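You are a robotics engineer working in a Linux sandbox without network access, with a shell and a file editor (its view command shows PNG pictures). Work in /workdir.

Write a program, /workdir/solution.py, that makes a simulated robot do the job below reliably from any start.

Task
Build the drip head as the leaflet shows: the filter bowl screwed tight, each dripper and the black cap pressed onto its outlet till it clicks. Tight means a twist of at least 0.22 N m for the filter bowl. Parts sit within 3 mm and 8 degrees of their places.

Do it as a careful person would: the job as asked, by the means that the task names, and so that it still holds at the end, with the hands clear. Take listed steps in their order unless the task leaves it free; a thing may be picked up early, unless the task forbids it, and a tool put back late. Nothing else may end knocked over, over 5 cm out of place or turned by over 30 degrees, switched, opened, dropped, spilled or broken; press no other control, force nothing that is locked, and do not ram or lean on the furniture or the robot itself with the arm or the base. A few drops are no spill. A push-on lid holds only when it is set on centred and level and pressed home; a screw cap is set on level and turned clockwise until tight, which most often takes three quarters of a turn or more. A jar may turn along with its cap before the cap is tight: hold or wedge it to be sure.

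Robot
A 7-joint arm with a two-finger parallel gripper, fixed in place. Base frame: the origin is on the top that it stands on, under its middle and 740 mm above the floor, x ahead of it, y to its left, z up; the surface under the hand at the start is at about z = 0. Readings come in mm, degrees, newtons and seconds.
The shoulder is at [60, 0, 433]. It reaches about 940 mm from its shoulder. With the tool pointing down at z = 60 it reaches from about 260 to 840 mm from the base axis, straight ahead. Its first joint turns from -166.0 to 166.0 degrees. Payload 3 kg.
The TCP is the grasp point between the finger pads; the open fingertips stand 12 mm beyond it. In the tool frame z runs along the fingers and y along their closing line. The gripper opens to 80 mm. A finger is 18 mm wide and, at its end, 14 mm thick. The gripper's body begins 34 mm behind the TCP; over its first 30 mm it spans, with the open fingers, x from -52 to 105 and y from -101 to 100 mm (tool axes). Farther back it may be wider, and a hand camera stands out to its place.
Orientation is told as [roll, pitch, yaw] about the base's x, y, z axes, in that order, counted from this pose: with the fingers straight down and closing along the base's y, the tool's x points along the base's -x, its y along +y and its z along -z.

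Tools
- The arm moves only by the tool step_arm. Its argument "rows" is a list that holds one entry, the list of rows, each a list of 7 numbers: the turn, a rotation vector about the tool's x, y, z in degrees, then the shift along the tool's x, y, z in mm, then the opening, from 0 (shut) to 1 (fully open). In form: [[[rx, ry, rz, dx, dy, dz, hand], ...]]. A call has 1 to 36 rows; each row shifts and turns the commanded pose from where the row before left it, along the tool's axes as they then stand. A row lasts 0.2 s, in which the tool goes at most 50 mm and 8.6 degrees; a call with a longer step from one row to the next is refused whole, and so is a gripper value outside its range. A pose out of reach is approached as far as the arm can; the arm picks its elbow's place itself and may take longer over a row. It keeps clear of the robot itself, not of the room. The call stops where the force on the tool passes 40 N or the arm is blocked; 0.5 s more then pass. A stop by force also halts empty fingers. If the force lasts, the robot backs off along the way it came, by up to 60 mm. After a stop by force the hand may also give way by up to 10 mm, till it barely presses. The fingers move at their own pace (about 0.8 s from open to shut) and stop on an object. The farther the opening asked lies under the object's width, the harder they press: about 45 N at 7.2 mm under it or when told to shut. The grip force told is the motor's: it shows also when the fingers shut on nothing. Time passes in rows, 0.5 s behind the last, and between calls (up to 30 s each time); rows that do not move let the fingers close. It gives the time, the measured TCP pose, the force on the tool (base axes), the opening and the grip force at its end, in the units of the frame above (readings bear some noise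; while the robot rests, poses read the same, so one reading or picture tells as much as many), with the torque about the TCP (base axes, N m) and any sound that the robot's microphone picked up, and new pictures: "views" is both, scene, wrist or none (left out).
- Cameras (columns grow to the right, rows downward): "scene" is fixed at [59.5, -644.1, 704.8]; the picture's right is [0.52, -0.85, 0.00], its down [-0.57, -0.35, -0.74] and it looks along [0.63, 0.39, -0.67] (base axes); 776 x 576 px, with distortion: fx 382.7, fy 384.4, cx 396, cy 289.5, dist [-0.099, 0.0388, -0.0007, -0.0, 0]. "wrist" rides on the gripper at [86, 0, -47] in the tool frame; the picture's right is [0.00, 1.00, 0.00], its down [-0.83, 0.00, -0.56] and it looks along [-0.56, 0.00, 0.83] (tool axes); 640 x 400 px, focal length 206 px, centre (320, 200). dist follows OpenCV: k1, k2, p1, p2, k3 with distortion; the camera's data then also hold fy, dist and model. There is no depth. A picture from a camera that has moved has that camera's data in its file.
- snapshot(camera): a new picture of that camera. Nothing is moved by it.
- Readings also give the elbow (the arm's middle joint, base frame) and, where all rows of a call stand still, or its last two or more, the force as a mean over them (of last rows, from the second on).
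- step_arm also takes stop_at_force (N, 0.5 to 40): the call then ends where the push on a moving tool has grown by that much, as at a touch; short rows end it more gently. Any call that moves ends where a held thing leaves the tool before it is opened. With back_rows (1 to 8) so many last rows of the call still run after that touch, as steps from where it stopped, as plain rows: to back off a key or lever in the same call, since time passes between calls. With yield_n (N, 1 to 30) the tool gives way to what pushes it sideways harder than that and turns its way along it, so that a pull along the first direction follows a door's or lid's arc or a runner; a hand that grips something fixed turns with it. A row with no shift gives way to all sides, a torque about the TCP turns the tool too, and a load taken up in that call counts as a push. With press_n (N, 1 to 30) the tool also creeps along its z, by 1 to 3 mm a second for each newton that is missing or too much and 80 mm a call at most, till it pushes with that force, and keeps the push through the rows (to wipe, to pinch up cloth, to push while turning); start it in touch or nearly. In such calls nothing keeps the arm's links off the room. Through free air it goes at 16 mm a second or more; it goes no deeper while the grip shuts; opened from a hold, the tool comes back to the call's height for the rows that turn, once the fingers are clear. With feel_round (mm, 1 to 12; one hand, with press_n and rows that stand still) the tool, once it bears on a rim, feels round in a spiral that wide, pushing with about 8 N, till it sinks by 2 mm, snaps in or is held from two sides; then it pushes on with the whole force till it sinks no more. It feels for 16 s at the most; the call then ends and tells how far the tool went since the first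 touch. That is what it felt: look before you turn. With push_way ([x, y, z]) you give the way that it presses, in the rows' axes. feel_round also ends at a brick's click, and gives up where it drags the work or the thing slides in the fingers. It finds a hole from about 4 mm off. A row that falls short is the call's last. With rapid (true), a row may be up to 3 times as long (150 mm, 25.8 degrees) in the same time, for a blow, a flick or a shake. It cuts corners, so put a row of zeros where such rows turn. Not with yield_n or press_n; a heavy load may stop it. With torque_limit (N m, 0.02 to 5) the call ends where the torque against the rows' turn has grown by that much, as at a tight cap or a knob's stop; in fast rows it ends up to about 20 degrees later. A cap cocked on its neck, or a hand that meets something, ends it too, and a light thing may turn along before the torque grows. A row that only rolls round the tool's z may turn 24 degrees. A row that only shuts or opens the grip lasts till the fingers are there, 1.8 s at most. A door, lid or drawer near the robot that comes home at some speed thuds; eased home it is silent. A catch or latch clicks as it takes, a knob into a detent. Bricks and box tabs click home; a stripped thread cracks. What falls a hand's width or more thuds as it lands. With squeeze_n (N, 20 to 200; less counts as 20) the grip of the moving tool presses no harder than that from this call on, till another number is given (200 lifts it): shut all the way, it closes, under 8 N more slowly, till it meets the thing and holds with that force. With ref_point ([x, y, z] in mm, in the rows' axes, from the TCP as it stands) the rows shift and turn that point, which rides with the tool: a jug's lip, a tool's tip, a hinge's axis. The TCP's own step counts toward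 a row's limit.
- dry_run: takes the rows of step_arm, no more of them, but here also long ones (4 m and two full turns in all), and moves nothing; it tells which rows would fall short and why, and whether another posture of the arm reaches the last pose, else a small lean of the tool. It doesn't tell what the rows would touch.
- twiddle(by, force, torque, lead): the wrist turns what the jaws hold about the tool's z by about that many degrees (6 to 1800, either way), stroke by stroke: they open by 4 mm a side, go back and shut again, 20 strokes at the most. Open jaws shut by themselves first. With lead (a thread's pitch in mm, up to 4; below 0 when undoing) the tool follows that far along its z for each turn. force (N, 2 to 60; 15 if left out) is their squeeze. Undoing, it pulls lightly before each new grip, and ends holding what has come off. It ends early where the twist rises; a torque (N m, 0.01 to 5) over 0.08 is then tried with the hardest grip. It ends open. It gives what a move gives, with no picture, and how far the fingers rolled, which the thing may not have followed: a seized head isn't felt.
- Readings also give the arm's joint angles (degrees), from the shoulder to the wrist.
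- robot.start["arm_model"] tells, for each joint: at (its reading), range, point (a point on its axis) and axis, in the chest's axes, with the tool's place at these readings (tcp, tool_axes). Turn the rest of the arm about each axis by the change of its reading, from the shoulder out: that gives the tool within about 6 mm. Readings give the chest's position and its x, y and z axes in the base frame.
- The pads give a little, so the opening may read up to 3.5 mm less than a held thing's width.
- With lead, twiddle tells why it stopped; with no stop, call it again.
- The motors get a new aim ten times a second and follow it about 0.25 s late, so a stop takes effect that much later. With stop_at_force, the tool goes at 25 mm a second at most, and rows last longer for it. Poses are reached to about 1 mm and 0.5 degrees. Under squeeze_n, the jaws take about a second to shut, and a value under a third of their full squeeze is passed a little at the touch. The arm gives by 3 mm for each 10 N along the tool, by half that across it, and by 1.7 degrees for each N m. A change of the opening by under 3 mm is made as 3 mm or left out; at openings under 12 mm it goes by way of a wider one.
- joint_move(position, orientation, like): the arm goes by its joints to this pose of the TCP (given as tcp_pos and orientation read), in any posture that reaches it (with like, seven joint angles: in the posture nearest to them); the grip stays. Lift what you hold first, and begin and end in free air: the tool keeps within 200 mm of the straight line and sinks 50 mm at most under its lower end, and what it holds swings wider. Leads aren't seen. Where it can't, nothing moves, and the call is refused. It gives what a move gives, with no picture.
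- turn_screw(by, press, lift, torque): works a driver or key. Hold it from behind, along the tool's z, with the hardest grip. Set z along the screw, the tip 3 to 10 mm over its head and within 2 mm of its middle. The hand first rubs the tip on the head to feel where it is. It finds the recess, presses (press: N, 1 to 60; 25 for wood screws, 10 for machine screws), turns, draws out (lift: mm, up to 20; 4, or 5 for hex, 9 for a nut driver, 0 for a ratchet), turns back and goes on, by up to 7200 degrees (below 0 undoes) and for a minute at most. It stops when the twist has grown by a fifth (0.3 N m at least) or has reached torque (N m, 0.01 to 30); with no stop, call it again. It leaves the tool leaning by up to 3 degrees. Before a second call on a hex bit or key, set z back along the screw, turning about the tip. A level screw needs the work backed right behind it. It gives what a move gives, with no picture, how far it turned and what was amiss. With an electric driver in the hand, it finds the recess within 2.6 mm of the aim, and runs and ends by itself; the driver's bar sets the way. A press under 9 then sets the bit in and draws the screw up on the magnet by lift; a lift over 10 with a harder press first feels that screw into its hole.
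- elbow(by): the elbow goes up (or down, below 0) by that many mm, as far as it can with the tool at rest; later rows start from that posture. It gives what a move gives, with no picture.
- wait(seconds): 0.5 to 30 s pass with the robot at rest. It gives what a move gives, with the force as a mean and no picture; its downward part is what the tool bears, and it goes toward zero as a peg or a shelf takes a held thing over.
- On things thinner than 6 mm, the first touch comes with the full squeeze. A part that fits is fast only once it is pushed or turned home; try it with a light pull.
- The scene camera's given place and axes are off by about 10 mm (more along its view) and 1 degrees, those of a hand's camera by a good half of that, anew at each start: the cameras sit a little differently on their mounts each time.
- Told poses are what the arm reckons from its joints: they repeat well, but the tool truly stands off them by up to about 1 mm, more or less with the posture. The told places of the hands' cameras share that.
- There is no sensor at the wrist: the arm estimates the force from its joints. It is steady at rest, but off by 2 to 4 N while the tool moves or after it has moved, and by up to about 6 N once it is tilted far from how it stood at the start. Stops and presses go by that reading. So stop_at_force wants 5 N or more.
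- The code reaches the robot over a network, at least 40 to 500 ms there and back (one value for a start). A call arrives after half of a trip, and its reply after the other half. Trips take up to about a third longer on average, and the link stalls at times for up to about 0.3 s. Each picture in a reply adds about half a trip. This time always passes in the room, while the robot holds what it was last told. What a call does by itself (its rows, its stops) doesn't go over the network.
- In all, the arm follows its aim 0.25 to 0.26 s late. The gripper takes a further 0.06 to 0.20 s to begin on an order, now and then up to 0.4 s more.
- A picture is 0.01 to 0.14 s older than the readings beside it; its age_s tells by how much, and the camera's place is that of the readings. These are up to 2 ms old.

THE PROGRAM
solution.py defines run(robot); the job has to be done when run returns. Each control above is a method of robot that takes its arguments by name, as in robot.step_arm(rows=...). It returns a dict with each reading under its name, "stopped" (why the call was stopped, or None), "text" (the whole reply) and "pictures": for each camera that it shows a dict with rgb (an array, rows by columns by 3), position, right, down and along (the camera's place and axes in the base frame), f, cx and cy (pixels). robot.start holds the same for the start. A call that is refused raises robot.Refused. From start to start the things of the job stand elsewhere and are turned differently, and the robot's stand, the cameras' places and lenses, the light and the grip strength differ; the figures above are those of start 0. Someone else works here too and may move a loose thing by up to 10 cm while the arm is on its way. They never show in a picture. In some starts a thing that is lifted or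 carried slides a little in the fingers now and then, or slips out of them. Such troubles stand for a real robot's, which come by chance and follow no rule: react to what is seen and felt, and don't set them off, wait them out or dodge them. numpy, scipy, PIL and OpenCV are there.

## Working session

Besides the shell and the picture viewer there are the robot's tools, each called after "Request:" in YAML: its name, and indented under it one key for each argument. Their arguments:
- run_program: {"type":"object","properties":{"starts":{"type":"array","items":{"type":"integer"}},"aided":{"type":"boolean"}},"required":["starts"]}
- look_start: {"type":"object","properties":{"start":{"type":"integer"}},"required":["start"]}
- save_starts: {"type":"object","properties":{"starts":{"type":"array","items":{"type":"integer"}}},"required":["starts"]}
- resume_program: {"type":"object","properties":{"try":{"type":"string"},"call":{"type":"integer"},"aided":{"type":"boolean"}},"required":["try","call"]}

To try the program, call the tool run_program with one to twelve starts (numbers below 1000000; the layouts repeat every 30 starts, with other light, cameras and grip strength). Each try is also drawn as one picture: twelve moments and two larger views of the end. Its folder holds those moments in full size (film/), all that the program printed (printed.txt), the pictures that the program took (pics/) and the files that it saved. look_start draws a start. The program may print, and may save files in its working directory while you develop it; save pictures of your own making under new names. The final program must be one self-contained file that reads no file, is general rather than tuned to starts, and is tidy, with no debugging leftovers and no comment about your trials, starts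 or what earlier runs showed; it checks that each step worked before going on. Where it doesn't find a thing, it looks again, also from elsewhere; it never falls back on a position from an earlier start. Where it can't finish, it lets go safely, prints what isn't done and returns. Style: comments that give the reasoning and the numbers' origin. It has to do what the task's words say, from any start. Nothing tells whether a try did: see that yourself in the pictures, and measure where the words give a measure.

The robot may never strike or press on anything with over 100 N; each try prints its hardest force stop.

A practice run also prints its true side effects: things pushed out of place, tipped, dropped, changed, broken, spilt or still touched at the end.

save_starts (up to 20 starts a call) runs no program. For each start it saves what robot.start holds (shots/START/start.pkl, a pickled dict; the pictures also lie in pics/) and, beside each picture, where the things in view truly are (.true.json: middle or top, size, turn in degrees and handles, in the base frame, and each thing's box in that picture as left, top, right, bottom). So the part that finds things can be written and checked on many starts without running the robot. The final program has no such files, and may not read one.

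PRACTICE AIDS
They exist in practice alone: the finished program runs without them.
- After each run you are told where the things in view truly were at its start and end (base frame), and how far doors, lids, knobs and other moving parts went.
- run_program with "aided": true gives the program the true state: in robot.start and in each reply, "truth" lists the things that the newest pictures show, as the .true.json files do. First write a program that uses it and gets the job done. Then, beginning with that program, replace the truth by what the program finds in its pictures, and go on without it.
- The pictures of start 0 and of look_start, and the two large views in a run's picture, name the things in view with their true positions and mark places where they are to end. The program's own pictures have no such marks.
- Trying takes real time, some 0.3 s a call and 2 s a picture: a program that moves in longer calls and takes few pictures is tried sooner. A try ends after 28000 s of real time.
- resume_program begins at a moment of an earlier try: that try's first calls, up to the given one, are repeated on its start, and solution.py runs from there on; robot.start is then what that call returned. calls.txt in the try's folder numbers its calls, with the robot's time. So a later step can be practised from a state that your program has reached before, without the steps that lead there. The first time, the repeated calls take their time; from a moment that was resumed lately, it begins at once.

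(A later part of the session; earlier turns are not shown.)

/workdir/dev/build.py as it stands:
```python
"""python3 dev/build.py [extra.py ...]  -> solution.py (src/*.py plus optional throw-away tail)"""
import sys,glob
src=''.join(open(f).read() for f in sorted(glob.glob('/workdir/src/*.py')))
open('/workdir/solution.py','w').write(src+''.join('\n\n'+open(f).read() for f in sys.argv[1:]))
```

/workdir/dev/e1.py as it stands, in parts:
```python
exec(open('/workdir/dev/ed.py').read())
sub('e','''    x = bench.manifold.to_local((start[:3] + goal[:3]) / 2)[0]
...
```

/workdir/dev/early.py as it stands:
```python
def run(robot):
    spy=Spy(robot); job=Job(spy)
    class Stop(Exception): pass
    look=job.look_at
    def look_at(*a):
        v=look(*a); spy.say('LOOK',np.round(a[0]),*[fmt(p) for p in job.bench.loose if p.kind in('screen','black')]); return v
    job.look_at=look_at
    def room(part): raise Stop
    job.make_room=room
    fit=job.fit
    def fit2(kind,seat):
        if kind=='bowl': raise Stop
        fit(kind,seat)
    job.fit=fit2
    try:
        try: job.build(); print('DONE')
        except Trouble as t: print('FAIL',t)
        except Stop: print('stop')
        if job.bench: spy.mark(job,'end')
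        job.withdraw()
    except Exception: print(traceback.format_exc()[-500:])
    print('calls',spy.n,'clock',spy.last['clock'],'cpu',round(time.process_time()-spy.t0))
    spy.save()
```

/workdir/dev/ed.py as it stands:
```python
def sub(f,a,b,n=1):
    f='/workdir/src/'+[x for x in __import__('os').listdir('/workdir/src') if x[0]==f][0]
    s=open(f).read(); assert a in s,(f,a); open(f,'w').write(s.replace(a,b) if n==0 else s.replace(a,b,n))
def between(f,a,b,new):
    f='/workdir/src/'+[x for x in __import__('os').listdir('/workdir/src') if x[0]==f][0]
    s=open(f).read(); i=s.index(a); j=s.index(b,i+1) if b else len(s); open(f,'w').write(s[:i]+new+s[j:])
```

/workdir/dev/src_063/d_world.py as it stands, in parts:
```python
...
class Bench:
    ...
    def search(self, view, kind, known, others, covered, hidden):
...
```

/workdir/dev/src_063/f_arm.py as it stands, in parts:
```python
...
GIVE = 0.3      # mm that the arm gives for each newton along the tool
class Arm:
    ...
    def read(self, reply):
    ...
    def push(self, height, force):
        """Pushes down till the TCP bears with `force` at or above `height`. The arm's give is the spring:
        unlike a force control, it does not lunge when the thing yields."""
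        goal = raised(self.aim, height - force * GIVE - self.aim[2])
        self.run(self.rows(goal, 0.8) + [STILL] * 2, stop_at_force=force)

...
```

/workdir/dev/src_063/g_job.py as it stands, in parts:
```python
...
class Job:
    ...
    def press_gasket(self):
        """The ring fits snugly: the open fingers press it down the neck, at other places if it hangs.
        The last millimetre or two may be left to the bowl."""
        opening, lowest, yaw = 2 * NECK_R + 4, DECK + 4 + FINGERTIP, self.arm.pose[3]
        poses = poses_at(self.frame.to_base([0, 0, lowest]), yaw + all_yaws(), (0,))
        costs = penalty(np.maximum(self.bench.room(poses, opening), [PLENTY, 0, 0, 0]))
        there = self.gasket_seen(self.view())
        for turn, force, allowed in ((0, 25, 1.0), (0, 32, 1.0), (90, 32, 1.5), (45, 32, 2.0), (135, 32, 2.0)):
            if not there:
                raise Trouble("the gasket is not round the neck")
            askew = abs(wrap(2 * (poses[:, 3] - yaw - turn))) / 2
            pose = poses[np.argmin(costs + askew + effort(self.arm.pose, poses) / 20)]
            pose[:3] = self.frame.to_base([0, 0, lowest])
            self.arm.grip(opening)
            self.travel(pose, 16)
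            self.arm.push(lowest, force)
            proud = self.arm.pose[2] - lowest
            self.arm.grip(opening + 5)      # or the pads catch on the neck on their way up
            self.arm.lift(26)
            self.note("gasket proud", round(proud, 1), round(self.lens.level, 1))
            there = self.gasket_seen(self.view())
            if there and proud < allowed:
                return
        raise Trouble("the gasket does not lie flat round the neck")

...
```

```bash
cd /workdir && python3 - <<'E'
exec(open('/workdir/dev/ed.py').read())
sub('g','''        """The ring fits snugly: the open fingers press it down the neck, at other places if it hangs.
        The last millimetre or two may be left to the bowl."""''','''        """The ring fits snugly: the open fingers press it down the neck, harder and at other places if it hangs.
        At the bottom they press less, so as not to pinch it. The last millimetre or two may be left to the bowl."""''')
sub('g','''        for turn, force, allowed in ((0, 25, 1.0), (0, 32, 1.0), (90, 32, 1.5), (45, 32, 2.0), (135, 32, 2.0)):
''','''        for turn, force, at_bottom, allowed in ((0, 25, 10, 1.0), (0, 32, 12, 1.0), (90, 32, 16, 1.5),
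                                                (45, 32, 24, 2.0), (135, 32, 32, 2.0)):
''')
sub('g','self.arm.push(lowest, force)','self.arm.push(lowest + (force - at_bottom) * GIVE, force)')
E
sed "s/kind=='bowl'/kind=='screen'/" dev/early.py > dev/early2.py; python3 dev/build.py dev/dbg.py dev/early2.py
cat > dev/presses.py <<'E'
import glob,re,sys
for f in sorted(glob.glob(f'/workdir/runs/{sys.argv[1]}_start*/log.txt')):
    out=[];L=open(f).read().split('MARK step1')[0].split('\n')
    for i,l in enumerate(L):
        if re.search(r"stop_at_force': (25|32)",l):
            g=lambda l:[eval(x) for x in re.findall(r'\[[-0-9., ]+\]',l)]
            a,b=g(l),g(L[i-1])
            st=re.search(r'stopped in row (\d+): (.*)',l)
            out.append(f"d({a[0][0]-b[0][0]:.1f},{a[0][1]-b[0][1]:.1f}) F{[round(x) for x in a[2]]} {st.group(1)+st.group(2)[:50] if st else ''}")
        if l.startswith('gasket proud'): out.append('p'+l.split()[2]+' |')
    print(f.split('start')[1][:3],*out)
E
```

```text
(no output)
```

Request:
run_program:
  starts: [159,169,170,123,138,118,144,96]

```text
start 159: the program ran to its end; ended at 148 s after 80 calls; force stops 0; side effects: none; picture: runs/064_start159/film.png
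truly, at the start (base frame, mm): filter screen middle [771.0, -82.0, 31.0], turned -50.0 degrees; rubber gasket middle [761.0, -144.0, 12.0], turned 86.0 degrees; filter bowl middle [646.0, -139.0, 27.0], turned -34.0 degrees; blue dripper middle [656.0, 296.0, 10.0], turned -3.0 degrees; red dripper middle [669.0, 199.0, 10.0], turned 138.0 degrees; blanking cap middle [737.0, 289.0, 10.0], turned -146.0 degrees; yellow dripper middle [638.0, 86.0, 10.0], turned 113.0 degrees; red dripper middle [723.0, -58.0, 10.0], turned -141.0 degrees; green dripper middle [707.0, 132.0, 10.0], turned -97.0 degrees; leaflet middle [405.0, 80.0, 133.0], turned 80.0 degrees; long axle sleeve middle [730.0, 419.0, 19.0], turned 86.0 degrees
truly, at the end (base frame, mm): filter screen middle [771.0, -82.0, 31.0], turned -50.0 degrees; rubber gasket middle [582.0, 14.0, 39.0], turned 68.0 degrees; filter bowl middle [646.0, -139.0, 27.0], turned -34.0 degrees; blue dripper middle [656.0, 296.0, 10.0], turned -3.0 degrees; red dripper middle [669.0, 199.0, 10.0], turned 138.0 degrees; blanking cap middle [737.0, 289.0, 10.0], turned -146.0 degrees; yellow dripper middle [638.0, 86.0, 10.0], turned 113.0 degrees; red dripper middle [723.0, -58.0, 10.0], turned -141.0 degrees; green dripper middle [707.0, 132.0, 10.0], turned -97.0 degrees; leaflet middle [405.0, 80.0, 133.0], turned 80.0 degrees
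stop
calls 80 clock 147.9 cpu 19

start 169: the program ran to its end; ended at 111 s after 71 calls; force stops 0; side effects: none; picture: runs/064_start169/film.png
truly, at the start (base frame, mm): filter screen middle [612.0, -114.0, 31.0], turned -103.0 degrees; rubber gasket middle [808.0, -151.0, 12.0], turned 86.0 degrees; filter bowl middle [788.0, 25.0, 27.0], turned -41.0 degrees; blue dripper middle [679.0, 132.0, 10.0], turned -16.0 degrees; red dripper middle [583.0, 381.0, 10.0], turned 178.0 degrees; blanking cap middle [696.0, -7.0, 10.0], turned 141.0 degrees; yellow dripper middle [725.0, 282.0, 10.0], turned -16.0 degrees; red dripper middle [704.0, 78.0, 10.0], turned 53.0 degrees; green dripper middle [751.0, 143.0, 10.0], turned 103.0 degrees; leaflet middle [420.0, 86.0, 133.0], turned 73.0 degrees
truly, at the end (base frame, mm): filter screen middle [612.0, -114.0, 31.0], turned -103.0 degrees; rubber gasket middle [629.0, 8.0, 39.0], turned 86.0 degrees; filter bowl middle [788.0, 25.0, 27.0], turned -41.0 degrees; blue dripper middle [679.0, 132.0, 10.0], turned -16.0 degrees; red dripper middle [583.0, 381.0, 10.0], turned 178.0 degrees; blanking cap middle [696.0, -7.0, 10.0], turned 141.0 degrees; yellow dripper middle [725.0, 282.0, 10.0], turned -16.0 degrees; red dripper middle [704.0, 78.0, 10.0], turned 53.0 degrees; green dripper middle [751.0, 143.0, 10.0], turned 103.0 degrees; leaflet middle [420.0, 86.0, 133.0], turned 73.0 degrees
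stop
calls 71 clock 111.0 cpu 21

start 170: the program ran to its end; ended at 152 s after 91 calls; force stops 0; side effects: none; picture: runs/064_start170/film.png
truly, at the start (base frame, mm): filter screen middle [340.0, 442.0, 31.0], turned -99.0 degrees; rubber gasket middle [494.0, 467.0, 12.0], turned 131.0 degrees; filter bowl middle [329.0, 560.0, 27.0], turned 87.0 degrees; blue dripper middle [172.0, 608.0, 10.0], turned -167.0 degrees; red dripper middle [456.0, 396.0, 10.0], turned 65.0 degrees; blanking cap middle [396.0, 656.0, 10.0], turned -152.0 degrees; yellow dripper middle [-18.0, 730.0, 10.0], turned -120.0 degrees; red dripper middle [61.0, 714.0, 10.0], turned 157.0 degrees; green dripper middle [182.0, 700.0, 10.0], turned 7.0 degrees; leaflet middle [99.0, 355.0, 133.0], turned 144.0 degrees
truly, at the end (base frame, mm): filter screen middle [340.0, 442.0, 31.0], turned -99.0 degrees; rubber gasket middle [262.0, 438.0, 39.0], turned 131.0 degrees; filter bowl middle [329.0, 560.0, 27.0], turned 87.0 degrees; blue dripper middle [172.0, 608.0, 10.0], turned -167.0 degrees; red dripper middle [456.0, 396.0, 10.0], turned 65.0 degrees; blanking cap middle [396.0, 656.0, 10.0], turned -152.0 degrees; yellow dripper middle [-18.0, 730.0, 10.0], turned -120.0 degrees; red dripper middle [61.0, 714.0, 10.0], turned 157.0 degrees; green dripper middle [182.0, 700.0, 10.0], turned 7.0 degrees; leaflet middle [99.0, 355.0, 133.0], turned 144.0 degrees
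stop
calls 91 clock 151.8 cpu 20

start 123: the program ran to its end; ended at 129 s after 80 calls; force stops 0; side effects: none; picture: runs/064_start123/film.png
truly, at the start (base frame, mm): filter screen middle [680.0, 97.0, 31.0], turned -60.0 degrees; rubber gasket middle [747.0, -171.0, 12.0], turned 87.0 degrees; filter bowl middle [568.0, -175.0, 27.0], turned -4.0 degrees; blue dripper middle [677.0, -85.0, 10.0], turned -103.0 degrees; red dripper middle [626.0, 61.0, 10.0], turned 24.0 degrees; blanking cap middle [600.0, 338.0, 10.0], turned -17.0 degrees; yellow dripper middle [806.0, -91.0, 10.0], turned 84.0 degrees; red dripper middle [591.0, -92.0, 10.0], turned -26.0 degrees; green dripper middle [771.0, -244.0, 10.0], turned 42.0 degrees; leaflet middle [381.0, 146.0, 133.0], turned 79.0 degrees; ignition lead boot middle [157.0, 96.0, 7.0], turned 87.0 degrees; ignition lead boot middle [160.0, 155.0, 7.0], turned 87.0 degrees
truly, at the end (base frame, mm): filter screen middle [680.0, 97.0, 31.0], turned -60.0 degrees; rubber gasket middle [566.0, -16.0, 40.0], turned 84.0 degrees; filter bowl middle [568.0, -175.0, 27.0], turned -4.0 degrees; blue dripper middle [677.0, -85.0, 10.0], turned -103.0 degrees; red dripper middle [626.0, 61.0, 10.0], turned 24.0 degrees; blanking cap middle [600.0, 338.0, 10.0], turned -17.0 degrees; yellow dripper middle [806.0, -91.0, 10.0], turned 84.0 degrees; red dripper middle [591.0, -92.0, 10.0], turned -26.0 degrees; green dripper middle [771.0, -244.0, 10.0], turned 42.0 degrees; leaflet middle [381.0, 146.0, 133.0], turned 79.0 degrees
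stop
calls 80 clock 129.1 cpu 20

start 138: the program ran to its end; ended at 113 s after 67 calls; force stops 0; side effects: none; picture: runs/064_start138/film.png
truly, at the start (base frame, mm): filter screen middle [541.0, -75.0, 31.0], turned -130.0 degrees; rubber gasket middle [735.0, -72.0, 12.0], turned 89.0 degrees; filter bowl middle [681.0, 38.0, 27.0], turned -52.0 degrees; blue dripper middle [676.0, 168.0, 10.0], turned 70.0 degrees; red dripper middle [657.0, -100.0, 10.0], turned -56.0 degrees; blanking cap middle [694.0, 360.0, 10.0], turned 59.0 degrees; yellow dripper middle [586.0, 356.0, 10.0], turned 30.0 degrees; red dripper middle [754.0, 252.0, 10.0], turned -112.0 degrees; green dripper middle [751.0, 369.0, 10.0], turned -113.0 degrees; leaflet middle [340.0, 256.0, 133.0], turned 84.0 degrees
truly, at the end (base frame, mm): filter screen middle [541.0, -75.0, 31.0], turned -130.0 degrees; rubber gasket middle [541.0, 74.0, 38.0], turned 91.0 degrees; filter bowl middle [681.0, 38.0, 27.0], turned -52.0 degrees; blue dripper middle [676.0, 168.0, 10.0], turned 70.0 degrees; red dripper middle [657.0, -100.0, 10.0], turned -56.0 degrees; blanking cap middle [694.0, 360.0, 10.0], turned 59.0 degrees; yellow dripper middle [586.0, 356.0, 10.0], turned 30.0 degrees; red dripper middle [754.0, 252.0, 10.0], turned -112.0 degrees; green dripper middle [751.0, 369.0, 10.0], turned -113.0 degrees; leaflet middle [340.0, 256.0, 133.0], turned 84.0 degrees
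stop
calls 67 clock 112.4 cpu 19

start 118: the program ran to its end; ended at 143 s after 83 calls; force stops 0; side effects: none; picture: runs/064_start118/film.png
truly, at the start (base frame, mm): filter screen middle [608.0, -242.0, 31.0], turned 168.0 degrees; rubber gasket middle [730.0, -203.0, 12.0], turned 85.0 degrees; filter bowl middle [674.0, 113.0, 27.0], turned 124.0 degrees; blue dripper middle [664.0, 4.0, 10.0], turned -102.0 degrees; red dripper middle [628.0, -66.0, 10.0], turned 120.0 degrees; blanking cap middle [613.0, -135.0, 10.0], turned -51.0 degrees; yellow dripper middle [796.0, 295.0, 10.0], turned 122.0 degrees; red dripper middle [798.0, -66.0, 10.0], turned 154.0 degrees; green dripper middle [764.0, 91.0, 10.0], turned 59.0 degrees; leaflet middle [391.0, 30.0, 133.0], turned 96.0 degrees
truly, at the end (base frame, mm): filter screen middle [608.0, -242.0, 31.0], turned 168.0 degrees; rubber gasket middle [553.0, -43.0, 38.0], turned 81.0 degrees; filter bowl middle [674.0, 113.0, 27.0], turned 124.0 degrees; blue dripper middle [664.0, 4.0, 10.0], turned -102.0 degrees; red dripper middle [628.0, -66.0, 10.0], turned 120.0 degrees; blanking cap middle [613.0, -135.0, 10.0], turned -51.0 degrees; red dripper middle [798.0, -66.0, 10.0], turned 154.0 degrees; green dripper middle [764.0, 91.0, 10.0], turned 59.0 degrees; leaflet middle [391.0, 30.0, 133.0], turned 96.0 degrees
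stop
calls 83 clock 143.3 cpu 19

start 144: the program ran to its end; ended at 151 s after 85 calls; force stops 0; side effects: none; picture: runs/064_start144/film.png
truly, at the start (base frame, mm): filter screen middle [640.0, 334.0, 31.0], turned -59.0 degrees; rubber gasket middle [757.0, 43.0, 12.0], turned 97.0 degrees; filter bowl middle [729.0, 119.0, 27.0], turned -42.0 degrees; blue dripper middle [743.0, 369.0, 10.0], turned 113.0 degrees; red dripper middle [675.0, 421.0, 10.0], turned 79.0 degrees; blanking cap middle [648.0, 275.0, 10.0], turned 115.0 degrees; yellow dripper middle [542.0, 516.0, 10.0], turned 20.0 degrees; red dripper middle [594.0, 419.0, 10.0], turned -144.0 degrees; green dripper middle [678.0, 545.0, 10.0], turned 160.0 degrees; leaflet middle [277.0, 773.0, 133.0], turned 97.0 degrees; leaflet middle [393.0, 260.0, 133.0], turned 101.0 degrees; long axle sleeve middle [623.0, 592.0, 19.0], turned 97.0 degrees; short collar middle [616.0, 656.0, 6.0], turned 97.0 degrees; short collar middle [610.0, 711.0, 6.0], turned 97.0 degrees; nylon sheave middle [696.0, 615.0, 8.0], turned 97.0 degrees
truly, at the end (base frame, mm): filter screen middle [640.0, 334.0, 31.0], turned -59.0 degrees; rubber gasket middle [553.0, 166.0, 38.0], turned 57.0 degrees; filter bowl middle [729.0, 119.0, 27.0], turned -42.0 degrees; blue dripper middle [743.0, 369.0, 10.0], turned 113.0 degrees; red dripper middle [675.0, 421.0, 10.0], turned 79.0 degrees; blanking cap middle [648.0, 275.0, 10.0], turned 115.0 degrees; yellow dripper middle [542.0, 516.0, 10.0], turned 20.0 degrees; red dripper middle [594.0, 419.0, 10.0], turned -144.0 degrees; green dripper middle [678.0, 545.0, 10.0], turned 160.0 degrees; leaflet middle [393.0, 260.0,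 133.0], turned 101.0 degrees
stop
calls 85 clock 150.8 cpu 20

start 96: the program ran to its end; ended at 168 s after 91 calls; force stops 0; side effects: none; picture: runs/064_start96/film.png
truly, at the start (base frame, mm): filter screen middle [851.0, -104.0, 31.0], turned -59.0 degrees; rubber gasket middle [823.0, -40.0, 12.0], turned 93.0 degrees; filter bowl middle [703.0, 132.0, 27.0], turned -137.0 degrees; blue dripper middle [721.0, 250.0, 10.0], turned 121.0 degrees; red dripper middle [663.0, 378.0, 10.0], turned -44.0 degrees; blanking cap middle [743.0, 319.0, 10.0], turned 77.0 degrees; yellow dripper middle [715.0, 368.0, 10.0], turned 109.0 degrees; red dripper middle [784.0, 64.0, 10.0], turned -64.0 degrees; green dripper middle [806.0, 266.0, 10.0], turned -56.0 degrees; leaflet middle [385.0, 716.0, 133.0], turned 93.0 degrees; leaflet middle [426.0, 225.0, 133.0], turned 93.0 degrees; long axle sleeve middle [721.0, 515.0, 19.0], turned 93.0 degrees; ignition lead boot middle [179.0, 649.0, 7.0], turned 93.0 degrees; short collar middle [717.0, 580.0, 6.0], turned 93.0 degrees
truly, at the end (base frame, mm): filter screen middle [851.0, -104.0, 31.0], turned -59.0 degrees; rubber gasket middle [626.0, 94.0, 38.0], turned 96.0 degrees; filter bowl middle [703.0, 132.0, 27.0], turned -137.0 degrees; blue dripper middle [721.0, 250.0, 10.0], turned 121.0 degrees; red dripper middle [784.0, 64.0, 10.0], turned -64.0 degrees; green dripper middle [806.0, 266.0, 10.0], turned -56.0 degrees; leaflet middle [426.0, 225.0, 133.0], turned 93.0 degrees
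stop
calls 91 clock 167.7 cpu 22
```

```bash
cd /workdir && cp dev/solution_061.py solution.py; python3 dev/presses.py 064
```

```text
118 d(1.1,0.0) F[-3, 0, 13]  p1.7 | d(0.1,0.4) F[-6, 0, 16]  p1.2 | d(-0.2,-0.4) F[-7, -1, 16]  p0.0 |
123 d(1.7,-0.5) F[-3, -1, 14]  p3.2 | d(0.5,-0.2) F[-6, 0, 15]  p2.1 | d(0.7,-0.6) F[-6, 0, 17]  p1.2 |
138 d(0.7,-0.3) F[-3, 0, 9]  p0.6 |
144 d(0.7,0.7) F[-5, 0, 12]  p2.9 | d(0.5,-1.0) F[-8, -4, 15]  p1.9 | d(-0.2,0.5) F[-7, -3, 15]  p1.6 | d(-0.1,-0.1) F[-9, -3, 18]  p0.1 |
159 d(1.7,0.2) F[1, -1, 14]  p2.8 | d(0.2,-0.1) F[-4, 1, 17]  p1.9 | d(0.5,0.0) F[-6, 0, 17]  p1.3 |
169 d(1.4,-0.5) F[0, 0, 8]  p0.9 |
170 d(-0.2,0.2) F[-1, 0, 2] 18the force on the tool changed by as much as was as p12.0 | d(0.0,0.1) F[-1, -2, 3] 24the force on the tool changed by as much as was as p9.5 | d(-0.1,-0.3) F[-7, -8, 22]  p3.2 | d(0.4,0.3) F[-4, -7, 20]  p0.9 |
96/ d(1.2,0.6) F[-6, -1, 20]  p6.0 | d(-0.2,0.3) F[-10, -1, 21]  p5.6 | d(0.2,0.2) F[-9, -2, 24]  p4.2 | d(0.5,0.1) F[-10, -1, 24]  p2.8 | d(0.7,0.1) F[-11, -2, 24]  p-0.1 |
```

```bash
cd /workdir && diff dev/src_063/g_job.py src/g_job.py; for f in a_head b_vision c_parts d_world e_plan f_arm; do diff -q dev/src_063/$f.py src/$f.py; done; wc -l src/*.py
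```

```text
402,403c402,403
<         """The ring fits snugly: the open fingers press it down the neck, at other places if it hangs.
<         The last millimetre or two may be left to the bowl."""
---
>         """The ring fits snugly: the open fingers press it down the neck, harder and at other places if it hangs.
>         At the bottom they press less, so as not to pinch it. The last millimetre or two may be left to the bowl."""
408c408,409
<         for turn, force, allowed in ((0, 25, 1.0), (0, 32, 1.0), (90, 32, 1.5), (45, 32, 2.0), (135, 32, 2.0)):
---
>         for turn, force, at_bottom, allowed in ((0, 25, 10, 1.0), (0, 32, 12, 1.0), (90, 32, 16, 1.5),
>                                                 (45, 32, 24, 2.0), (135, 32, 32, 2.0)):
416c417
<             self.arm.push(lowest, force)
---
>             self.arm.push(lowest + (force - at_bottom) * GIVE, force)
   193 src/a_head.py
   353 src/b_vision.py
   264 src/c_parts.py
   368 src/d_world.py
   393 src/e_plan.py
   109 src/f_arm.py
   554 src/g_job.py
  2234 total
```

```bash
cd /workdir && cp dev/src_063/g_job.py src/g_job.py && python3 dev/final.py && python3 dev/lint.py; awk 'length>120 {print FILENAME": "FNR": "$0}' solution.py; cat src/g_job.py
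```

```text
unused top []
unused attrs set()
long lines []
['        print("The drip head is built.")', '        print(f"Stopped: {trouble}. Not fitted: {\', \'.join(job.missing())}.")']


# ----------------------------------------------------------------------------------------------- the job

class Job:
    SAFE_HEIGHT = 450.0     # over the leaflets and the sign board

    def __init__(self, robot):
        self.robot, self.arm, self.lens = robot, Arm(robot), Lens()
        self.bench = self.order = self.held = None
        self.frame = None       # the manifold's, as last seen from right over it
        self.open_gap = 0.0     # the opening with which the jaws came down round the held part

    def view(self):
        return View(self.robot.snapshot(camera="wrist")["pictures"]["wrist"], self.arm.gap, self.lens)

    def travel(self, goal, rise=0.0):
        held = None if self.held is None else part_spheres(self.held)
        self.arm.follow(find_route(self.bench, self.arm.joints, goal, rise, max(self.arm.gap, self.arm.opening), held))

    # --- getting to know the bench

    def view_from_above(self, place, yaw):
        poses = poses_at([*place[:2], self.SAFE_HEIGHT], yaw + np.array([0, -20, 20, -40]), (15,))
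        joints = next(postures(poses, (0,)))
        for goal in joints[slack(joints) > 5][:1]:
            with suppress(Trouble):     # a view from short of the place may still do
                self.arm.follow(joint_line(self.arm.joints, goal, 200.0))
        view = self.view()
        self.lens.gains = grey_gains(view)
        view.develop()
        return view

    def find_bench(self):
        """Sweeps along the bench, looking down and back, till the manifold and its leaflet are found.
        The strides are short, or the straight way between them would pass too near to the robot."""
        self.arm.move(raised(self.arm.pose, max(self.SAFE_HEIGHT - self.arm.pose[2], 0)))
        for radius, angle in itertools.product((660, 560, 740), (30, 60, 0, -30, 15, 75)):
            views = [self.view_from_above(heading(float(angle)) * radius, angle + 180.0)]
            manifold, agreed = find_manifold(views[0])
            if agreed < 120:
                continue
            for x, turn in ((110, 90), (300, 60), (0, 60)):
                views.append(self.view_from_above(manifold.to_base([x, -50, 0]), manifold.yaw + turn))
                again, agreed = find_manifold(views[-1])
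                if x == 110 and agreed > 200:
                    views, manifold = views[1:], again
                manifold, agreed = fit_manifold(views, manifold, (6, 4, 3, 2), True)
            for view in views:
                view.develop()
            leaflets = find_leaflets(views, manifold)
            # True fits agree in some 250 edge points a view, and in over 100 round the sheet.
            if agreed > 170 * len(views) and leaflets and fit_leaflet(views, leaflets[0], (2,))[1] > 70:
                self.lens.gains = paper_gains(views[0], leaflets[0])
                self.bench = Bench(manifold, leaflets)
                return views
        raise Trouble("the manifold and its leaflet were not found")

    def survey(self):
        """Views from all round tell the camera's mount apart from the manifold's place."""
        views, bench = self.find_bench(), self.bench
        stations = ((115, -45, 225, 90, -30), (270, -70, 170, 90, 10), (20, -70, 170, 90, 10), (110, -30, 140, 0, 10),
                    (40, -30, 130, -90, 25), (220, -30, 130, -90, 25), (120, -40, 150, -160, 10))
        for x, y, z, turn, tilt in stations:
            pose = np.array([*bench.manifold.to_base([x, y, z]), bench.manifold.yaw + turn, tilt])
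            options = np.array([pose + [*(bench.manifold.axes[:, 1] * -back + UP * up), swing, 0]
                                for back, up, swing in itertools.product((0, 40), (0, 40, 100), (0, 25, -25, 50))])
            costs = effort(pose, options) / 10 + penalty(bench.room(options, 80.0) - 10)
            if np.isfinite(costs.min()):
                with suppress(Trouble):
                    self.travel(options[costs.argmin()])
                views.append(self.view())
                bench.manifold, _ = fit_manifold(views, bench.manifold, (4, 2), True)
        bench.manifold, _ = fit_manifold(views, bench.manifold, (2, 1.5), True)
        self.arm.count_heights_from(self.lens.level)
        for view in views:
            view.develop()
        bench.leaflets = [fit_leaflet(views, leaflet, (4, 2))[0] for leaflet in bench.leaflets]
        bench.find_outline(views)
        for view in views:
            bench.observe(view)
        bench.carve(views)
        self.frame, self.order = bench.manifold, self.read_order(views)
        for point in self.sweep()[2::-1]:
            with suppress(Trouble):
                self.look_at(point, 240.0, [])

    def read_order(self, views):
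        """The drawings are small, so only a close view from the front is trusted with their colours."""
        leaflet = self.bench.leaflets[0]
        panels = sheet_points(leaflet, -100.0, 78.0)
        for across, back in ((-100, 230), (-60, 200), (-130, 260), (-100, 300)):
            for view in sorted(views, key=lambda view: -pixels_per_mm(view, panels)):
                order = read_leaflet(view, leaflet) if pixels_per_mm(view, panels) > 0.6 else None
                if order and all(order.count(kind) == KIT[kind] for kind in order):
                    return order
            place = leaflet.to_base([across, -back + 86, 180])
            poses = poses_at(place, leaflet.yaw + np.array([90, 75, 105]), (-30, -15))
            with suppress(Trouble):
                self.travel(poses[penalty(self.bench.room(poses, self.arm.gap)).argmin()])
            views = [self.view()]
        raise Trouble("the leaflet could not be read")

    # --- finding the parts

    def look_at(self, point, distance, tried):
        """A view of `point` from above, from a place that is not among those tried."""
        self.travel(find_lookout(self.bench, self.arm.pose, point, self.arm.gap, distance, tried))
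        view = self.view()
        self.bench.observe(view)
        self.bench.carve([view])
        tried.append(view.place)
        return view

    def sweep(self):
        return list(self.bench.manifold.to_base([(-160, -170, 0), (100, -160, 0), (350, -170, 0),
                                                 (330, 30, 0), (110, 50, 0), (-110, 20, 0)]))

    def take_stock(self):
        """Searches the bench till all loose parts are known: the hand keeps clear only of what it knows.
        Tells whether it had to."""
        tried = []
        for point in sorted(self.sweep(), key=lambda point: np.linalg.norm(point - self.arm.pose[:3])):
            if sum(trust(part) > 0.35 for part in self.bench.loose) + len(self.bench.fitted) < sum(KIT.values()):
                self.look_at(point, 240.0, tried)
        return bool(tried)

    def chosen(self, kind):
        """Of two parts of a kind, the one that was last dealt with."""
        return min((part for part in self.bench.loose if part.kind == kind), default=None,
                   key=lambda part: self.bench.strayed(kind, part.middle))

    def examine(self, kind, place):
        """Looks from three sides at a patch of a part's colour; gives the part if it lies askew there."""
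        tried, views = [], []
        for _ in range(3):
            views.append(self.look_at(place, 170.0, tried))
            place = self.bench.stray_patch(views[-1], kind)
            if place is None:
                return None
        # The manifold may be before or behind the part, so its pixels count half.
        knowns = [np.float32(~self.bench.explained(view)
                             * np.maximum(1 - self.bench.backdrop(view) / 2, view.likeness(kind))) for view in views]
        part = fit_askew(kind, place, views, knowns, self.bench.fixtures())
        self.note("ASKEW", fmt(part), part.axis.round(2))
        if part.match < 0.55:
            return None
        self.bench.loose = [other for other in self.bench.loose if other.kind != kind or other.match > CERTAIN] + [part]
        return part

    def locate(self, kind):
        """A loose part of that kind, as seen just now from close above. While none is known, the bench is
        searched: first where one was last seen or lost, then from end to end."""
        sweep, tried, part = itertools.cycle([self.bench.expected(kind), *self.sweep()]), [], self.chosen(kind)
        if part and kind in self.bench.last_seen and self.bench.strayed(kind, part.middle) > 20:
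            part = None
        for _ in range(18):
            point, distance = (part.middle, 170.0) if part else (next(sweep) * [1, 1, 0], 240.0)
            view = self.look_at(point, distance, tried)
            part, stray = self.chosen(kind), self.bench.stray_patch(view, kind)
            wanted = 0.8 - 0.03 * len(tried)        # a cramped place may allow no good view
            if part and part.match > wanted and trust_in(view, part) > wanted and in_sight(view, part, view.fingers()):
                break
            if stray is not None and (part := self.examine(kind, stray)):
                break
            part = self.chosen(kind)
        else:
            raise Trouble(f"the {kind} part was not found")
        self.bench.identify(part)
        return part

    # --- handling one part

    def pick(self, part, move):
        self.arm.grip(move.gap)
        self.travel(move.grasp, 45)
        view = self.view()
        others = view.paint([rim for other in self.bench.loose if other is not part for rim in other.rims()], 1)
        own = (view.likeness(part.kind) > 0.5) & (part.kind in COLOURS)
        hidden = view.fingers() | (self.bench.backdrop(view) | others) & ~own
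        now, _ = refine(view, part, shifted_on_bench, [2, 2, 5], hidden)
        match, share = agreement(view, now, view.likeness(part.kind), np.float32(~hidden))
        self.note("hover", fmt(part), fmt(now), round(match, 2), round(share, 2))
        if share < 0.3:
            now = part
        elif match < 0.5:
            self.bench.observe(view)
            raise Trouble(f"the {part.kind} part has moved")
        grasp = move.grasp + [*(now.middle - part.middle), 0, 0]
        self.bench.missed.append(grasp)
        self.arm.move(raised(grasp, 32))
        self.arm.feel(grasp, 10.0, 4.0)
        if self.arm.pose[2] > grasp[2] + 3:
            raise Trouble(f"the hand met something over the {part.kind} part")
        gently = part.kind == "screen" or part.kind == "gasket" and part.askew
        self.arm.grip(0.0 if move.gap else SPREAD, squeeze_n=20.0 if gently else 45.0)
        if not self.holds(part.kind, anyhow=move.purpose == "shift"):
            self.arm.grip(move.gap)
            raise Trouble(f"the {part.kind} part is not in the grip")
        self.bench.missed.pop()
        self.bench.loose.remove(part)
        self.held, self.open_gap = in_tool(squared(now, grasp), self.arm.pose), move.gap
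        self.arm.lift(20, 8.0)
        self.check_grip()

    def holds(self, kind, anyhow=False):
        """Whether the jaws have such a part by its width, of which the pads may take 3.5 mm, or `anyhow`."""
        if self.arm.opening > 0:    # from inside
            return self.arm.gap < self.arm.opening - 1.5
        least = 0.4 if anyhow else width(kind) - 5
        return self.arm.reply["grasp_force"] > 3 and least < self.arm.gap < (80 if anyhow else girth(kind) + 3)

    def check_grip(self):
        if not self.holds(self.held.kind, anyhow=True):
            raise Trouble(f"the {self.held.kind} part slipped out")

    def release(self, lift):
        self.check_grip()
        part, self.held = in_base(self.held, self.arm.pose), None
        self.bench.last_seen[part.kind] = part.middle
        self.arm.grip(loose_opening("gasket") if self.arm.opening > 0 else max(self.arm.gap + 10, self.open_gap - 4))
        self.arm.lift(lift)
        return part

    def put(self, pose, doubt=0.0):
        """Sets the held part on the bench; `doubt` is how far it may have slid along the fingers."""
        self.travel(pose, 30)
        self.check_grip()
        if self.arm.feel(raised(pose, 6), 10.0, 4.0) and self.arm.pose[2] > pose[2] + 12 + doubt:
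            self.check_grip()
            raise Trouble(f"something is in the way of the {self.held.kind} part")
        self.arm.feel(raised(pose, -doubt), 7.0, 1.5)
        part = self.release(50)
        axis = UP * np.sign(part.axis[2]) if abs(part.axis[2]) > 0.7 else lying_axis(part.kind, bearing(part.axis))
        part = resting(part.kind, part.middle, axis)
        part.clarity = 0.45     # till a view knows better
        self.bench.loose.append(part)

    def recover(self):
        """After trouble: backs off from whatever was touched, and sets down what is still held, though not
        where it went wrong. What does not come along is let go."""
        for _ in range(3):
            stuck = self.arm.lift(60 if self.held and self.held.kind == "bowl" else 40)
            if self.held:
                part = in_base(self.held, self.arm.pose)
                self.bench.last_seen[part.kind] = part.middle
                if not self.holds(part.kind, anyhow=True):
                    self.held = None
                elif stuck:
                    self.release(45)
                else:
                    spots, costs = free_spots(self.bench, part, (part.middle, 60.0))
                    put, _ = plan_put(self.bench, part, self.arm.pose, [(self.arm.pose[4], 0.0)], spots, costs)
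                    with suppress(Trouble):
                        if put is not None:
                            self.put(put, 18.0)
            if not self.held:
                self.arm.grip(max(self.arm.opening, 20.0))
                return
        raise Trouble(f"the {self.held.kind} part could not be set down")

    def withdraw(self):
        """Leaves the hand open and clear. A part that is still held is first lowered till it rests on something."""
        if self.held:
            self.arm.feel(self.arm.over(FINGERTIP - self.arm.pose[2]), 7.0, 4.0)
            with suppress(Trouble):
                self.release(0)
        self.arm.lift(max(180 - self.arm.pose[2], 0))

    # --- fitting the parts

    def pose_for(self, foot, yaw):
        """The pose with that yaw in which the held part stands upright with its foot there."""
        tilt = np.degrees(np.arctan2(self.held.axis[0], -self.held.axis[2]))
        pose = np.array([0, 0, 0, yaw, tilt])
        pose[:3] = foot - in_base(self.held, pose).foot
        return pose

    def look_at_hold(self):
        """Fits the held part in a picture: it may have turned or slid between the pads."""
        self.check_grip()
        view = self.view()

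        def moved(part, values):
            turn = Rotation.from_rotvec(view.tool_axes[:, 1] * values[3], degrees=True)
            return Part(part.kind, view.tcp + turn.apply(part.foot - view.tcp) + view.tool_axes @ values[:3],
                        turn.apply(part.axis))

        spread = [0.5, 0.5, 1.0, 0.05] if self.held.kind == "gasket" else [0.5, 0.1, 0.7, 1.5]
        part, share = refine(view, in_base(self.held, self.arm.pose), moved, spread, view.fingers(2), (6, 4, 2, 1.5))
        self.note("hold", self.held.foot.round(1), self.held.axis.round(3), "->", in_tool(part, self.arm.pose).foot.round(1), in_tool(part, self.arm.pose).axis.round(3), round(share, 2))
        self.held = in_tool(part, self.arm.pose)
        return view

    def refit_manifold(self, view, part):
        """Fits the manifold in this view, past `part` and all the others."""
        rims = [rim for other in (part, *self.bench.loose, *self.bench.fitted) for rim in other.rims()]
        self.frame, _ = fit_manifold([view], self.bench.manifold, (3, 2), False, view.paint(rims, 2))

    def align(self, seat, yaw):
        """Brings the held part's foot to `seat`, a point in the manifold's frame. Part and manifold are fitted
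        in the same picture, so the errors of camera and arm cancel."""
        self.travel(self.pose_for(self.bench.manifold.to_base([*seat[:2], DECK]), yaw), seat[2] - DECK + 8)
        for _ in range(5):
            view = self.look_at_hold()
            self.refit_manifold(view, in_base(self.held, self.arm.pose))
            change = pose_change(self.arm.pose, self.pose_for(self.frame.to_base(seat), self.arm.pose[3]))
            self.note("align", (self.frame.origin - self.bench.manifold.origin).round(1), change.round(1))
            self.arm.move(self.arm.aim + change)
            if np.linalg.norm(change) < 2:
                self.robot.mark(self, "hover_%s_%d" % (self.held.kind, seat[0]))
                return
        raise Trouble("the part does not stay put in the grip")

    def foot_height(self):
        return in_base(self.held, self.arm.pose).foot[2]

    def slip_on(self, top, yaw):
        """Slips the held part's bore over a peg whose `top` is given in the manifold's frame."""
        for _ in range(3):
            self.align(top + UP * 4, yaw)
            self.arm.feel(self.arm.over(DECK - 2 - self.foot_height()), 6.0, 1.2)
            self.note("touch", round(self.foot_height(), 1))
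            if self.foot_height() > top[2] - 5:
                self.arm.seek_hole()
            self.check_grip()
            if self.foot_height() < top[2] - 5:
                return
            self.arm.lift(12)
        if self.held.kind == "black":       # its ends look alike, so after a fall it may be upside down
            self.held = self.held.flipped()
        raise Trouble(f"the {self.held.kind} part does not go onto its place")

    def set_on(self, kind, seat, yaw):
        """Sets the held part loosely on its seat. All but the outlets' parts are let go there."""
        if kind == "gasket":    # the fingers cannot follow it down the neck from inside
            self.align([0, 0, NECK_TOP + 3], yaw)
            self.arm.feel(self.arm.over(-6), 5.0, 1.0)
            self.release(0)
            for _ in range(3):  # rubber that clings to a finger is rubbed off by working the jaws
                if round_the_neck(self.view(), self.frame) > 0.6:
                    break
                self.arm.grip(loose_opening(kind, 3))
                self.arm.grip(loose_opening(kind))
            self.arm.lift(26)
        elif kind == "screen":
            self.slip_on(UP * PEG_TOP, yaw)
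            self.release(0)
        elif kind == "bowl":    # it is let go only once the thread has taken it
            first, sweep = stroke_range(self.bench, seat)
            self.align([0, 0, DECK + SHAPES["screen"][0][2] + 6], first)
            self.arm.feel(self.arm.over(NECK_TOP + 6 - self.foot_height()), 10.0, 5.0)
            self.arm.feel(self.arm.over(-12), 6.0, 1.5)
            self.note("bowl foot", round(self.foot_height(), 1))
            self.check_grip()
            if self.foot_height() > NECK_TOP + 4:
                raise Trouble("the bowl does not go onto the neck")
            self.arm.screw(sweep, 10.0, 0.3)
            self.release(0)
        else:
            self.arm.snaps = 0
            self.slip_on(seat + UP * (BARB_TOP - DECK), yaw)

    def gasket_seen(self, view):
        """Whether the gasket is round the neck: then some 0.8 of its silhouette agrees, otherwise under 0.4."""
        self.refit_manifold(view, Part("gasket", self.frame.to_base(UP * DECK), UP))
        self.note("on neck", round(round_the_neck(view, self.frame), 2))
        return round_the_neck(view, self.frame) > 0.5

    def sits_on(self, kind, seat, pose):
        """Whether a part that was let go or lost over its seat is on it. The gasket is looked for. For the others
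        the jaws feel at `pose`; one that a light pull lifts is taken off, to be set on properly."""
        place = self.frame.to_base(seat)
        if kind == "gasket":
            return self.gasket_seen(self.look_at(place + UP * 20, 120.0, []))
        for margin in (20, 30, 30):     # a touch may settle one that is cocked
            self.arm.grip(loose_opening(kind, margin))
            self.travel(pose, 45)
            if not self.arm.feel(raised(pose, 2), 10.0, 4.0):
                break
        self.arm.grip(0.0, squeeze_n=20.0)
        there, held = self.holds(kind), in_tool(Part(kind, place, UP), self.arm.pose)
        if there and not self.arm.feel(self.arm.over(20), 10.0, 2.0):
            self.held = held
            raise Trouble(f"the {kind} part lay loose on its place")
        self.arm.grip(loose_opening(kind, 20))
        self.arm.lift(0 if there else 45)
        return there

    def stands_proud(self, kind, seat):
        """Presses on the top of the part under the hand; tells how much higher that is than when it is home."""
        home = seat[2] + SHAPES[kind][-1][2] + lowest_tcp(self.arm.aim[4]) - lowest_tcp(0.0) + FINGERTIP
        self.arm.move(self.arm.over(home + 20 - self.arm.pose[2]))
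        self.arm.grip(width(kind) / 3)
        self.arm.push(home, 10.0)
        proud = self.arm.pose[2] - home
        self.note("proud", round(proud, 1))
        self.arm.lift(20)
        return proud

    def press_gasket(self):
        """The ring fits snugly: the open fingers press it down the neck, at other places if it hangs.
        The last millimetre or two may be left to the bowl."""
        opening, lowest, yaw = 2 * NECK_R + 4, DECK + 4 + FINGERTIP, self.arm.pose[3]
        poses = poses_at(self.frame.to_base([0, 0, lowest]), yaw + all_yaws(), (0,))
        costs = penalty(np.maximum(self.bench.room(poses, opening), [PLENTY, 0, 0, 0]))
        there = self.gasket_seen(self.view())
        for turn, force, allowed in ((0, 25, 1.0), (0, 32, 1.0), (90, 32, 1.5), (45, 32, 2.0), (135, 32, 2.0)):
            if not there:
                raise Trouble("the gasket is not round the neck")
            askew = abs(wrap(2 * (poses[:, 3] - yaw - turn))) / 2
            pose = poses[np.argmin(costs + askew + effort(self.arm.pose, poses) / 20)]
            pose[:3] = self.frame.to_base([0, 0, lowest])
            self.arm.grip(opening)
            self.travel(pose, 16)
            self.arm.push(lowest, force)
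            proud = self.arm.pose[2] - lowest
            self.arm.grip(opening + 5)      # or the pads catch on the neck on their way up
            self.arm.lift(26)
            self.note("gasket proud", round(proud, 1), round(self.lens.level, 1))
            there = self.gasket_seen(self.view())
            if there and proud < allowed:
                return
        raise Trouble("the gasket does not lie flat round the neck")

    def stroke(self, start, angle, step, torque):
        """Takes the bowl at `start`, turns it and lets go; tells whether the twist ended the stroke. The open hand
        takes a run-up, or the joints' friction would change sides within the stroke and pass for a twist."""
        self.arm.run(self.arm.rows(start + [0, 0, 0, 5 * np.sign(angle), 0], 40.0))
        self.arm.move(start)
        for squeeze in (20.0, 35.0):    # softly first: a tight bowl does not yield to the pad that comes first
            self.arm.grip(0.0, squeeze_n=squeeze)
        if not self.holds("bowl"):
            self.arm.grip(loose_opening("bowl"))
            raise Trouble("the bowl is not on the neck")
        stopped = self.arm.screw(angle, step, torque)
        self.note("stroke", round(wrap(start[3] - self.arm.pose[3])), stopped, self.arm.reply["ft_torque"][2])
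        self.arm.grip(loose_opening("bowl", 12))
        return stopped

    def tighten_bowl(self, seat):
        """Screwing it down takes three turns. A stroke may end on the arm's own friction, so the bowl is tight
        only when two slow ones in a row stall: 0.42 N m is the 0.22 asked and the reading's error.
        A bowl that jams is backed off again."""
        first, sweep = stroke_range(self.bench, seat)
        start = np.array([*self.frame.to_base(seat + UP * (grip_height("bowl") + 4)), first, 0])
        turned, snug, stalls = sweep, False, 0
        while stalls < 2:
            if turned > 5 * 360:    # the thread has not taken it
                raise Trouble("the bowl does not get tight")
            if snug:
                snug = self.stroke(start, 24.0, 0.8, 0.42) and wrap(first - self.arm.pose[3]) < 10
                stalls = stalls + 1 if snug else 0
            else:
                snug = self.stroke(start, sweep, 10.0, 0.3) or turned > 3 * 360
            turned += wrap(first - self.arm.pose[3])
        if self.stands_proud("bowl", seat) > 2.5:
            self.arm.grip(loose_opening("bowl", 12))
            for _ in range(int(turned / sweep) + 1):
                self.stroke(start - [0, 0, 0, sweep, 0], -sweep, 10.0, 1.5)
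            raise Trouble("the bowl jams before it is down")

    def click_home(self, kind, seat):
        if not self.held:
            self.arm.grip(0.0, squeeze_n=45.0)
            self.held = in_tool(Part(kind, self.frame.to_base(seat), UP), self.arm.pose)
        for force in (25.0, 31.0, 37.0):    # a click takes up to 25 N, and the reading may be 4 N off
            self.arm.push(self.arm.pose[2] - self.foot_height() + DECK - 3, force)
            self.note("outlet foot", round(self.foot_height(), 1), self.arm.snaps)
            if self.arm.snaps:
                self.release(40)
                return
        raise Trouble(f"the {kind} part did not click")

    def make_fast(self, kind, seat):
        if kind == "gasket":
            self.press_gasket()
        elif kind == "bowl":
            self.tighten_bowl(seat)
        elif kind != "screen":
            self.click_home(kind, seat)
        elif abs(self.stands_proud(kind, seat)) > 2.5:
            raise Trouble("the screen does not stand on its peg")

    def make_room(self, part):
        """For a part that cannot be taken: trims the boxes round clutter, and moves a loose neighbour if that helps."""
        self.bench.trim = min(self.bench.trim + 6, 18.0)
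        emptier = copy.copy(self.bench)
        for other in sorted(self.bench.loose, key=lambda other: np.linalg.norm(other.middle - part.middle))[1:5]:
            move = plan_shift(self.bench, self.arm.pose, other, (part.middle, 130.0))
            if move.grasp is not None:
                emptier.loose = [rest for rest in emptier.loose if rest is not other]
                if plan_shift(emptier, self.arm.pose, part).grasp is not None:
                    self.note("PLAN", fmt(other), ps(move.grasp), move.gap, ps(move.put), round(move.cost), "clear")
                    self.pick(other, move)
                    self.put(move.put)
                    return

    def fetch(self, kind, place):
        """Gets a part upright into the grip, by way of the bench where it has to; gives the pose that mounts it."""
        shifts = 0
        for _ in range(10):
            part = self.locate(kind)
            if self.take_stock():
                part = self.locate(kind)
            move = plan_move(self.bench, self.arm.pose, part, place, shifts)
            if move.grasp is None:
                self.note("NO WAY", fmt(part))
                self.make_room(part)
                continue
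            self.note("PLAN", fmt(part), ps(move.grasp), move.gap, ps(move.put), round(move.cost), move.purpose)
            self.pick(part, move)
            self.bench.trim = 0.0
            if move.purpose == "mount":
                return move.put
            shifts += move.purpose == "shift"
            self.put(move.put, 18.0 * part.askew)
        raise Trouble(f"no way to take the {kind} part upright")

    def fit(self, kind, seat):
        """Fits a part at its seat, a point in the manifold's frame; gives up when the same trouble keeps coming."""
        place, pose, troubles = self.bench.manifold.to_base(seat), None, []
        while len(troubles) < 12 and all(troubles.count(trouble) < 5 for trouble in troubles):
            try:
                lost_there = pose is not None and np.linalg.norm((self.bench.last_seen[kind] - place)[:2]) < 25
                if not (lost_there and self.sits_on(kind, seat, pose)):
                    pose = self.fetch(kind, place)
                    self.set_on(kind, seat, pose[3])
                self.make_fast(kind, seat)
                self.bench.fitted.append(Part(kind, place, UP))
                del self.bench.last_seen[kind]
                return
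            except Trouble as trouble:
                self.note("TROUBLE", trouble)
                print("T:", str(trouble)[:48]) if "dropped" not in str(trouble) and str(trouble) not in troubles else 0
                troubles.append(str(trouble))
                self.recover()
        raise Trouble(troubles[-1])

    def build(self):
        self.survey()
        self.note(*[fmt(p) for p in self.bench.loose])
        steps = [("gasket", (0, 0, DECK)), ("screen", (0, 0, DECK)), ("bowl", (0, 0, DECK + 4))]
        for kind, seat in steps + [(kind, (x, 0, DECK)) for kind, x in zip(self.order, OUTLETS)]:
            self.robot.mark(self, "step%d" % len(self.bench.fitted))
            self.fit(kind, np.array(seat, float))

    def missing(self):
        fitted = [part.kind for part in self.bench.fitted] if self.bench else []
        return [kind for kind, count in KIT.items() if fitted.count(kind) < count]

    def note(self, *words):
        self.robot.say(*words)
```

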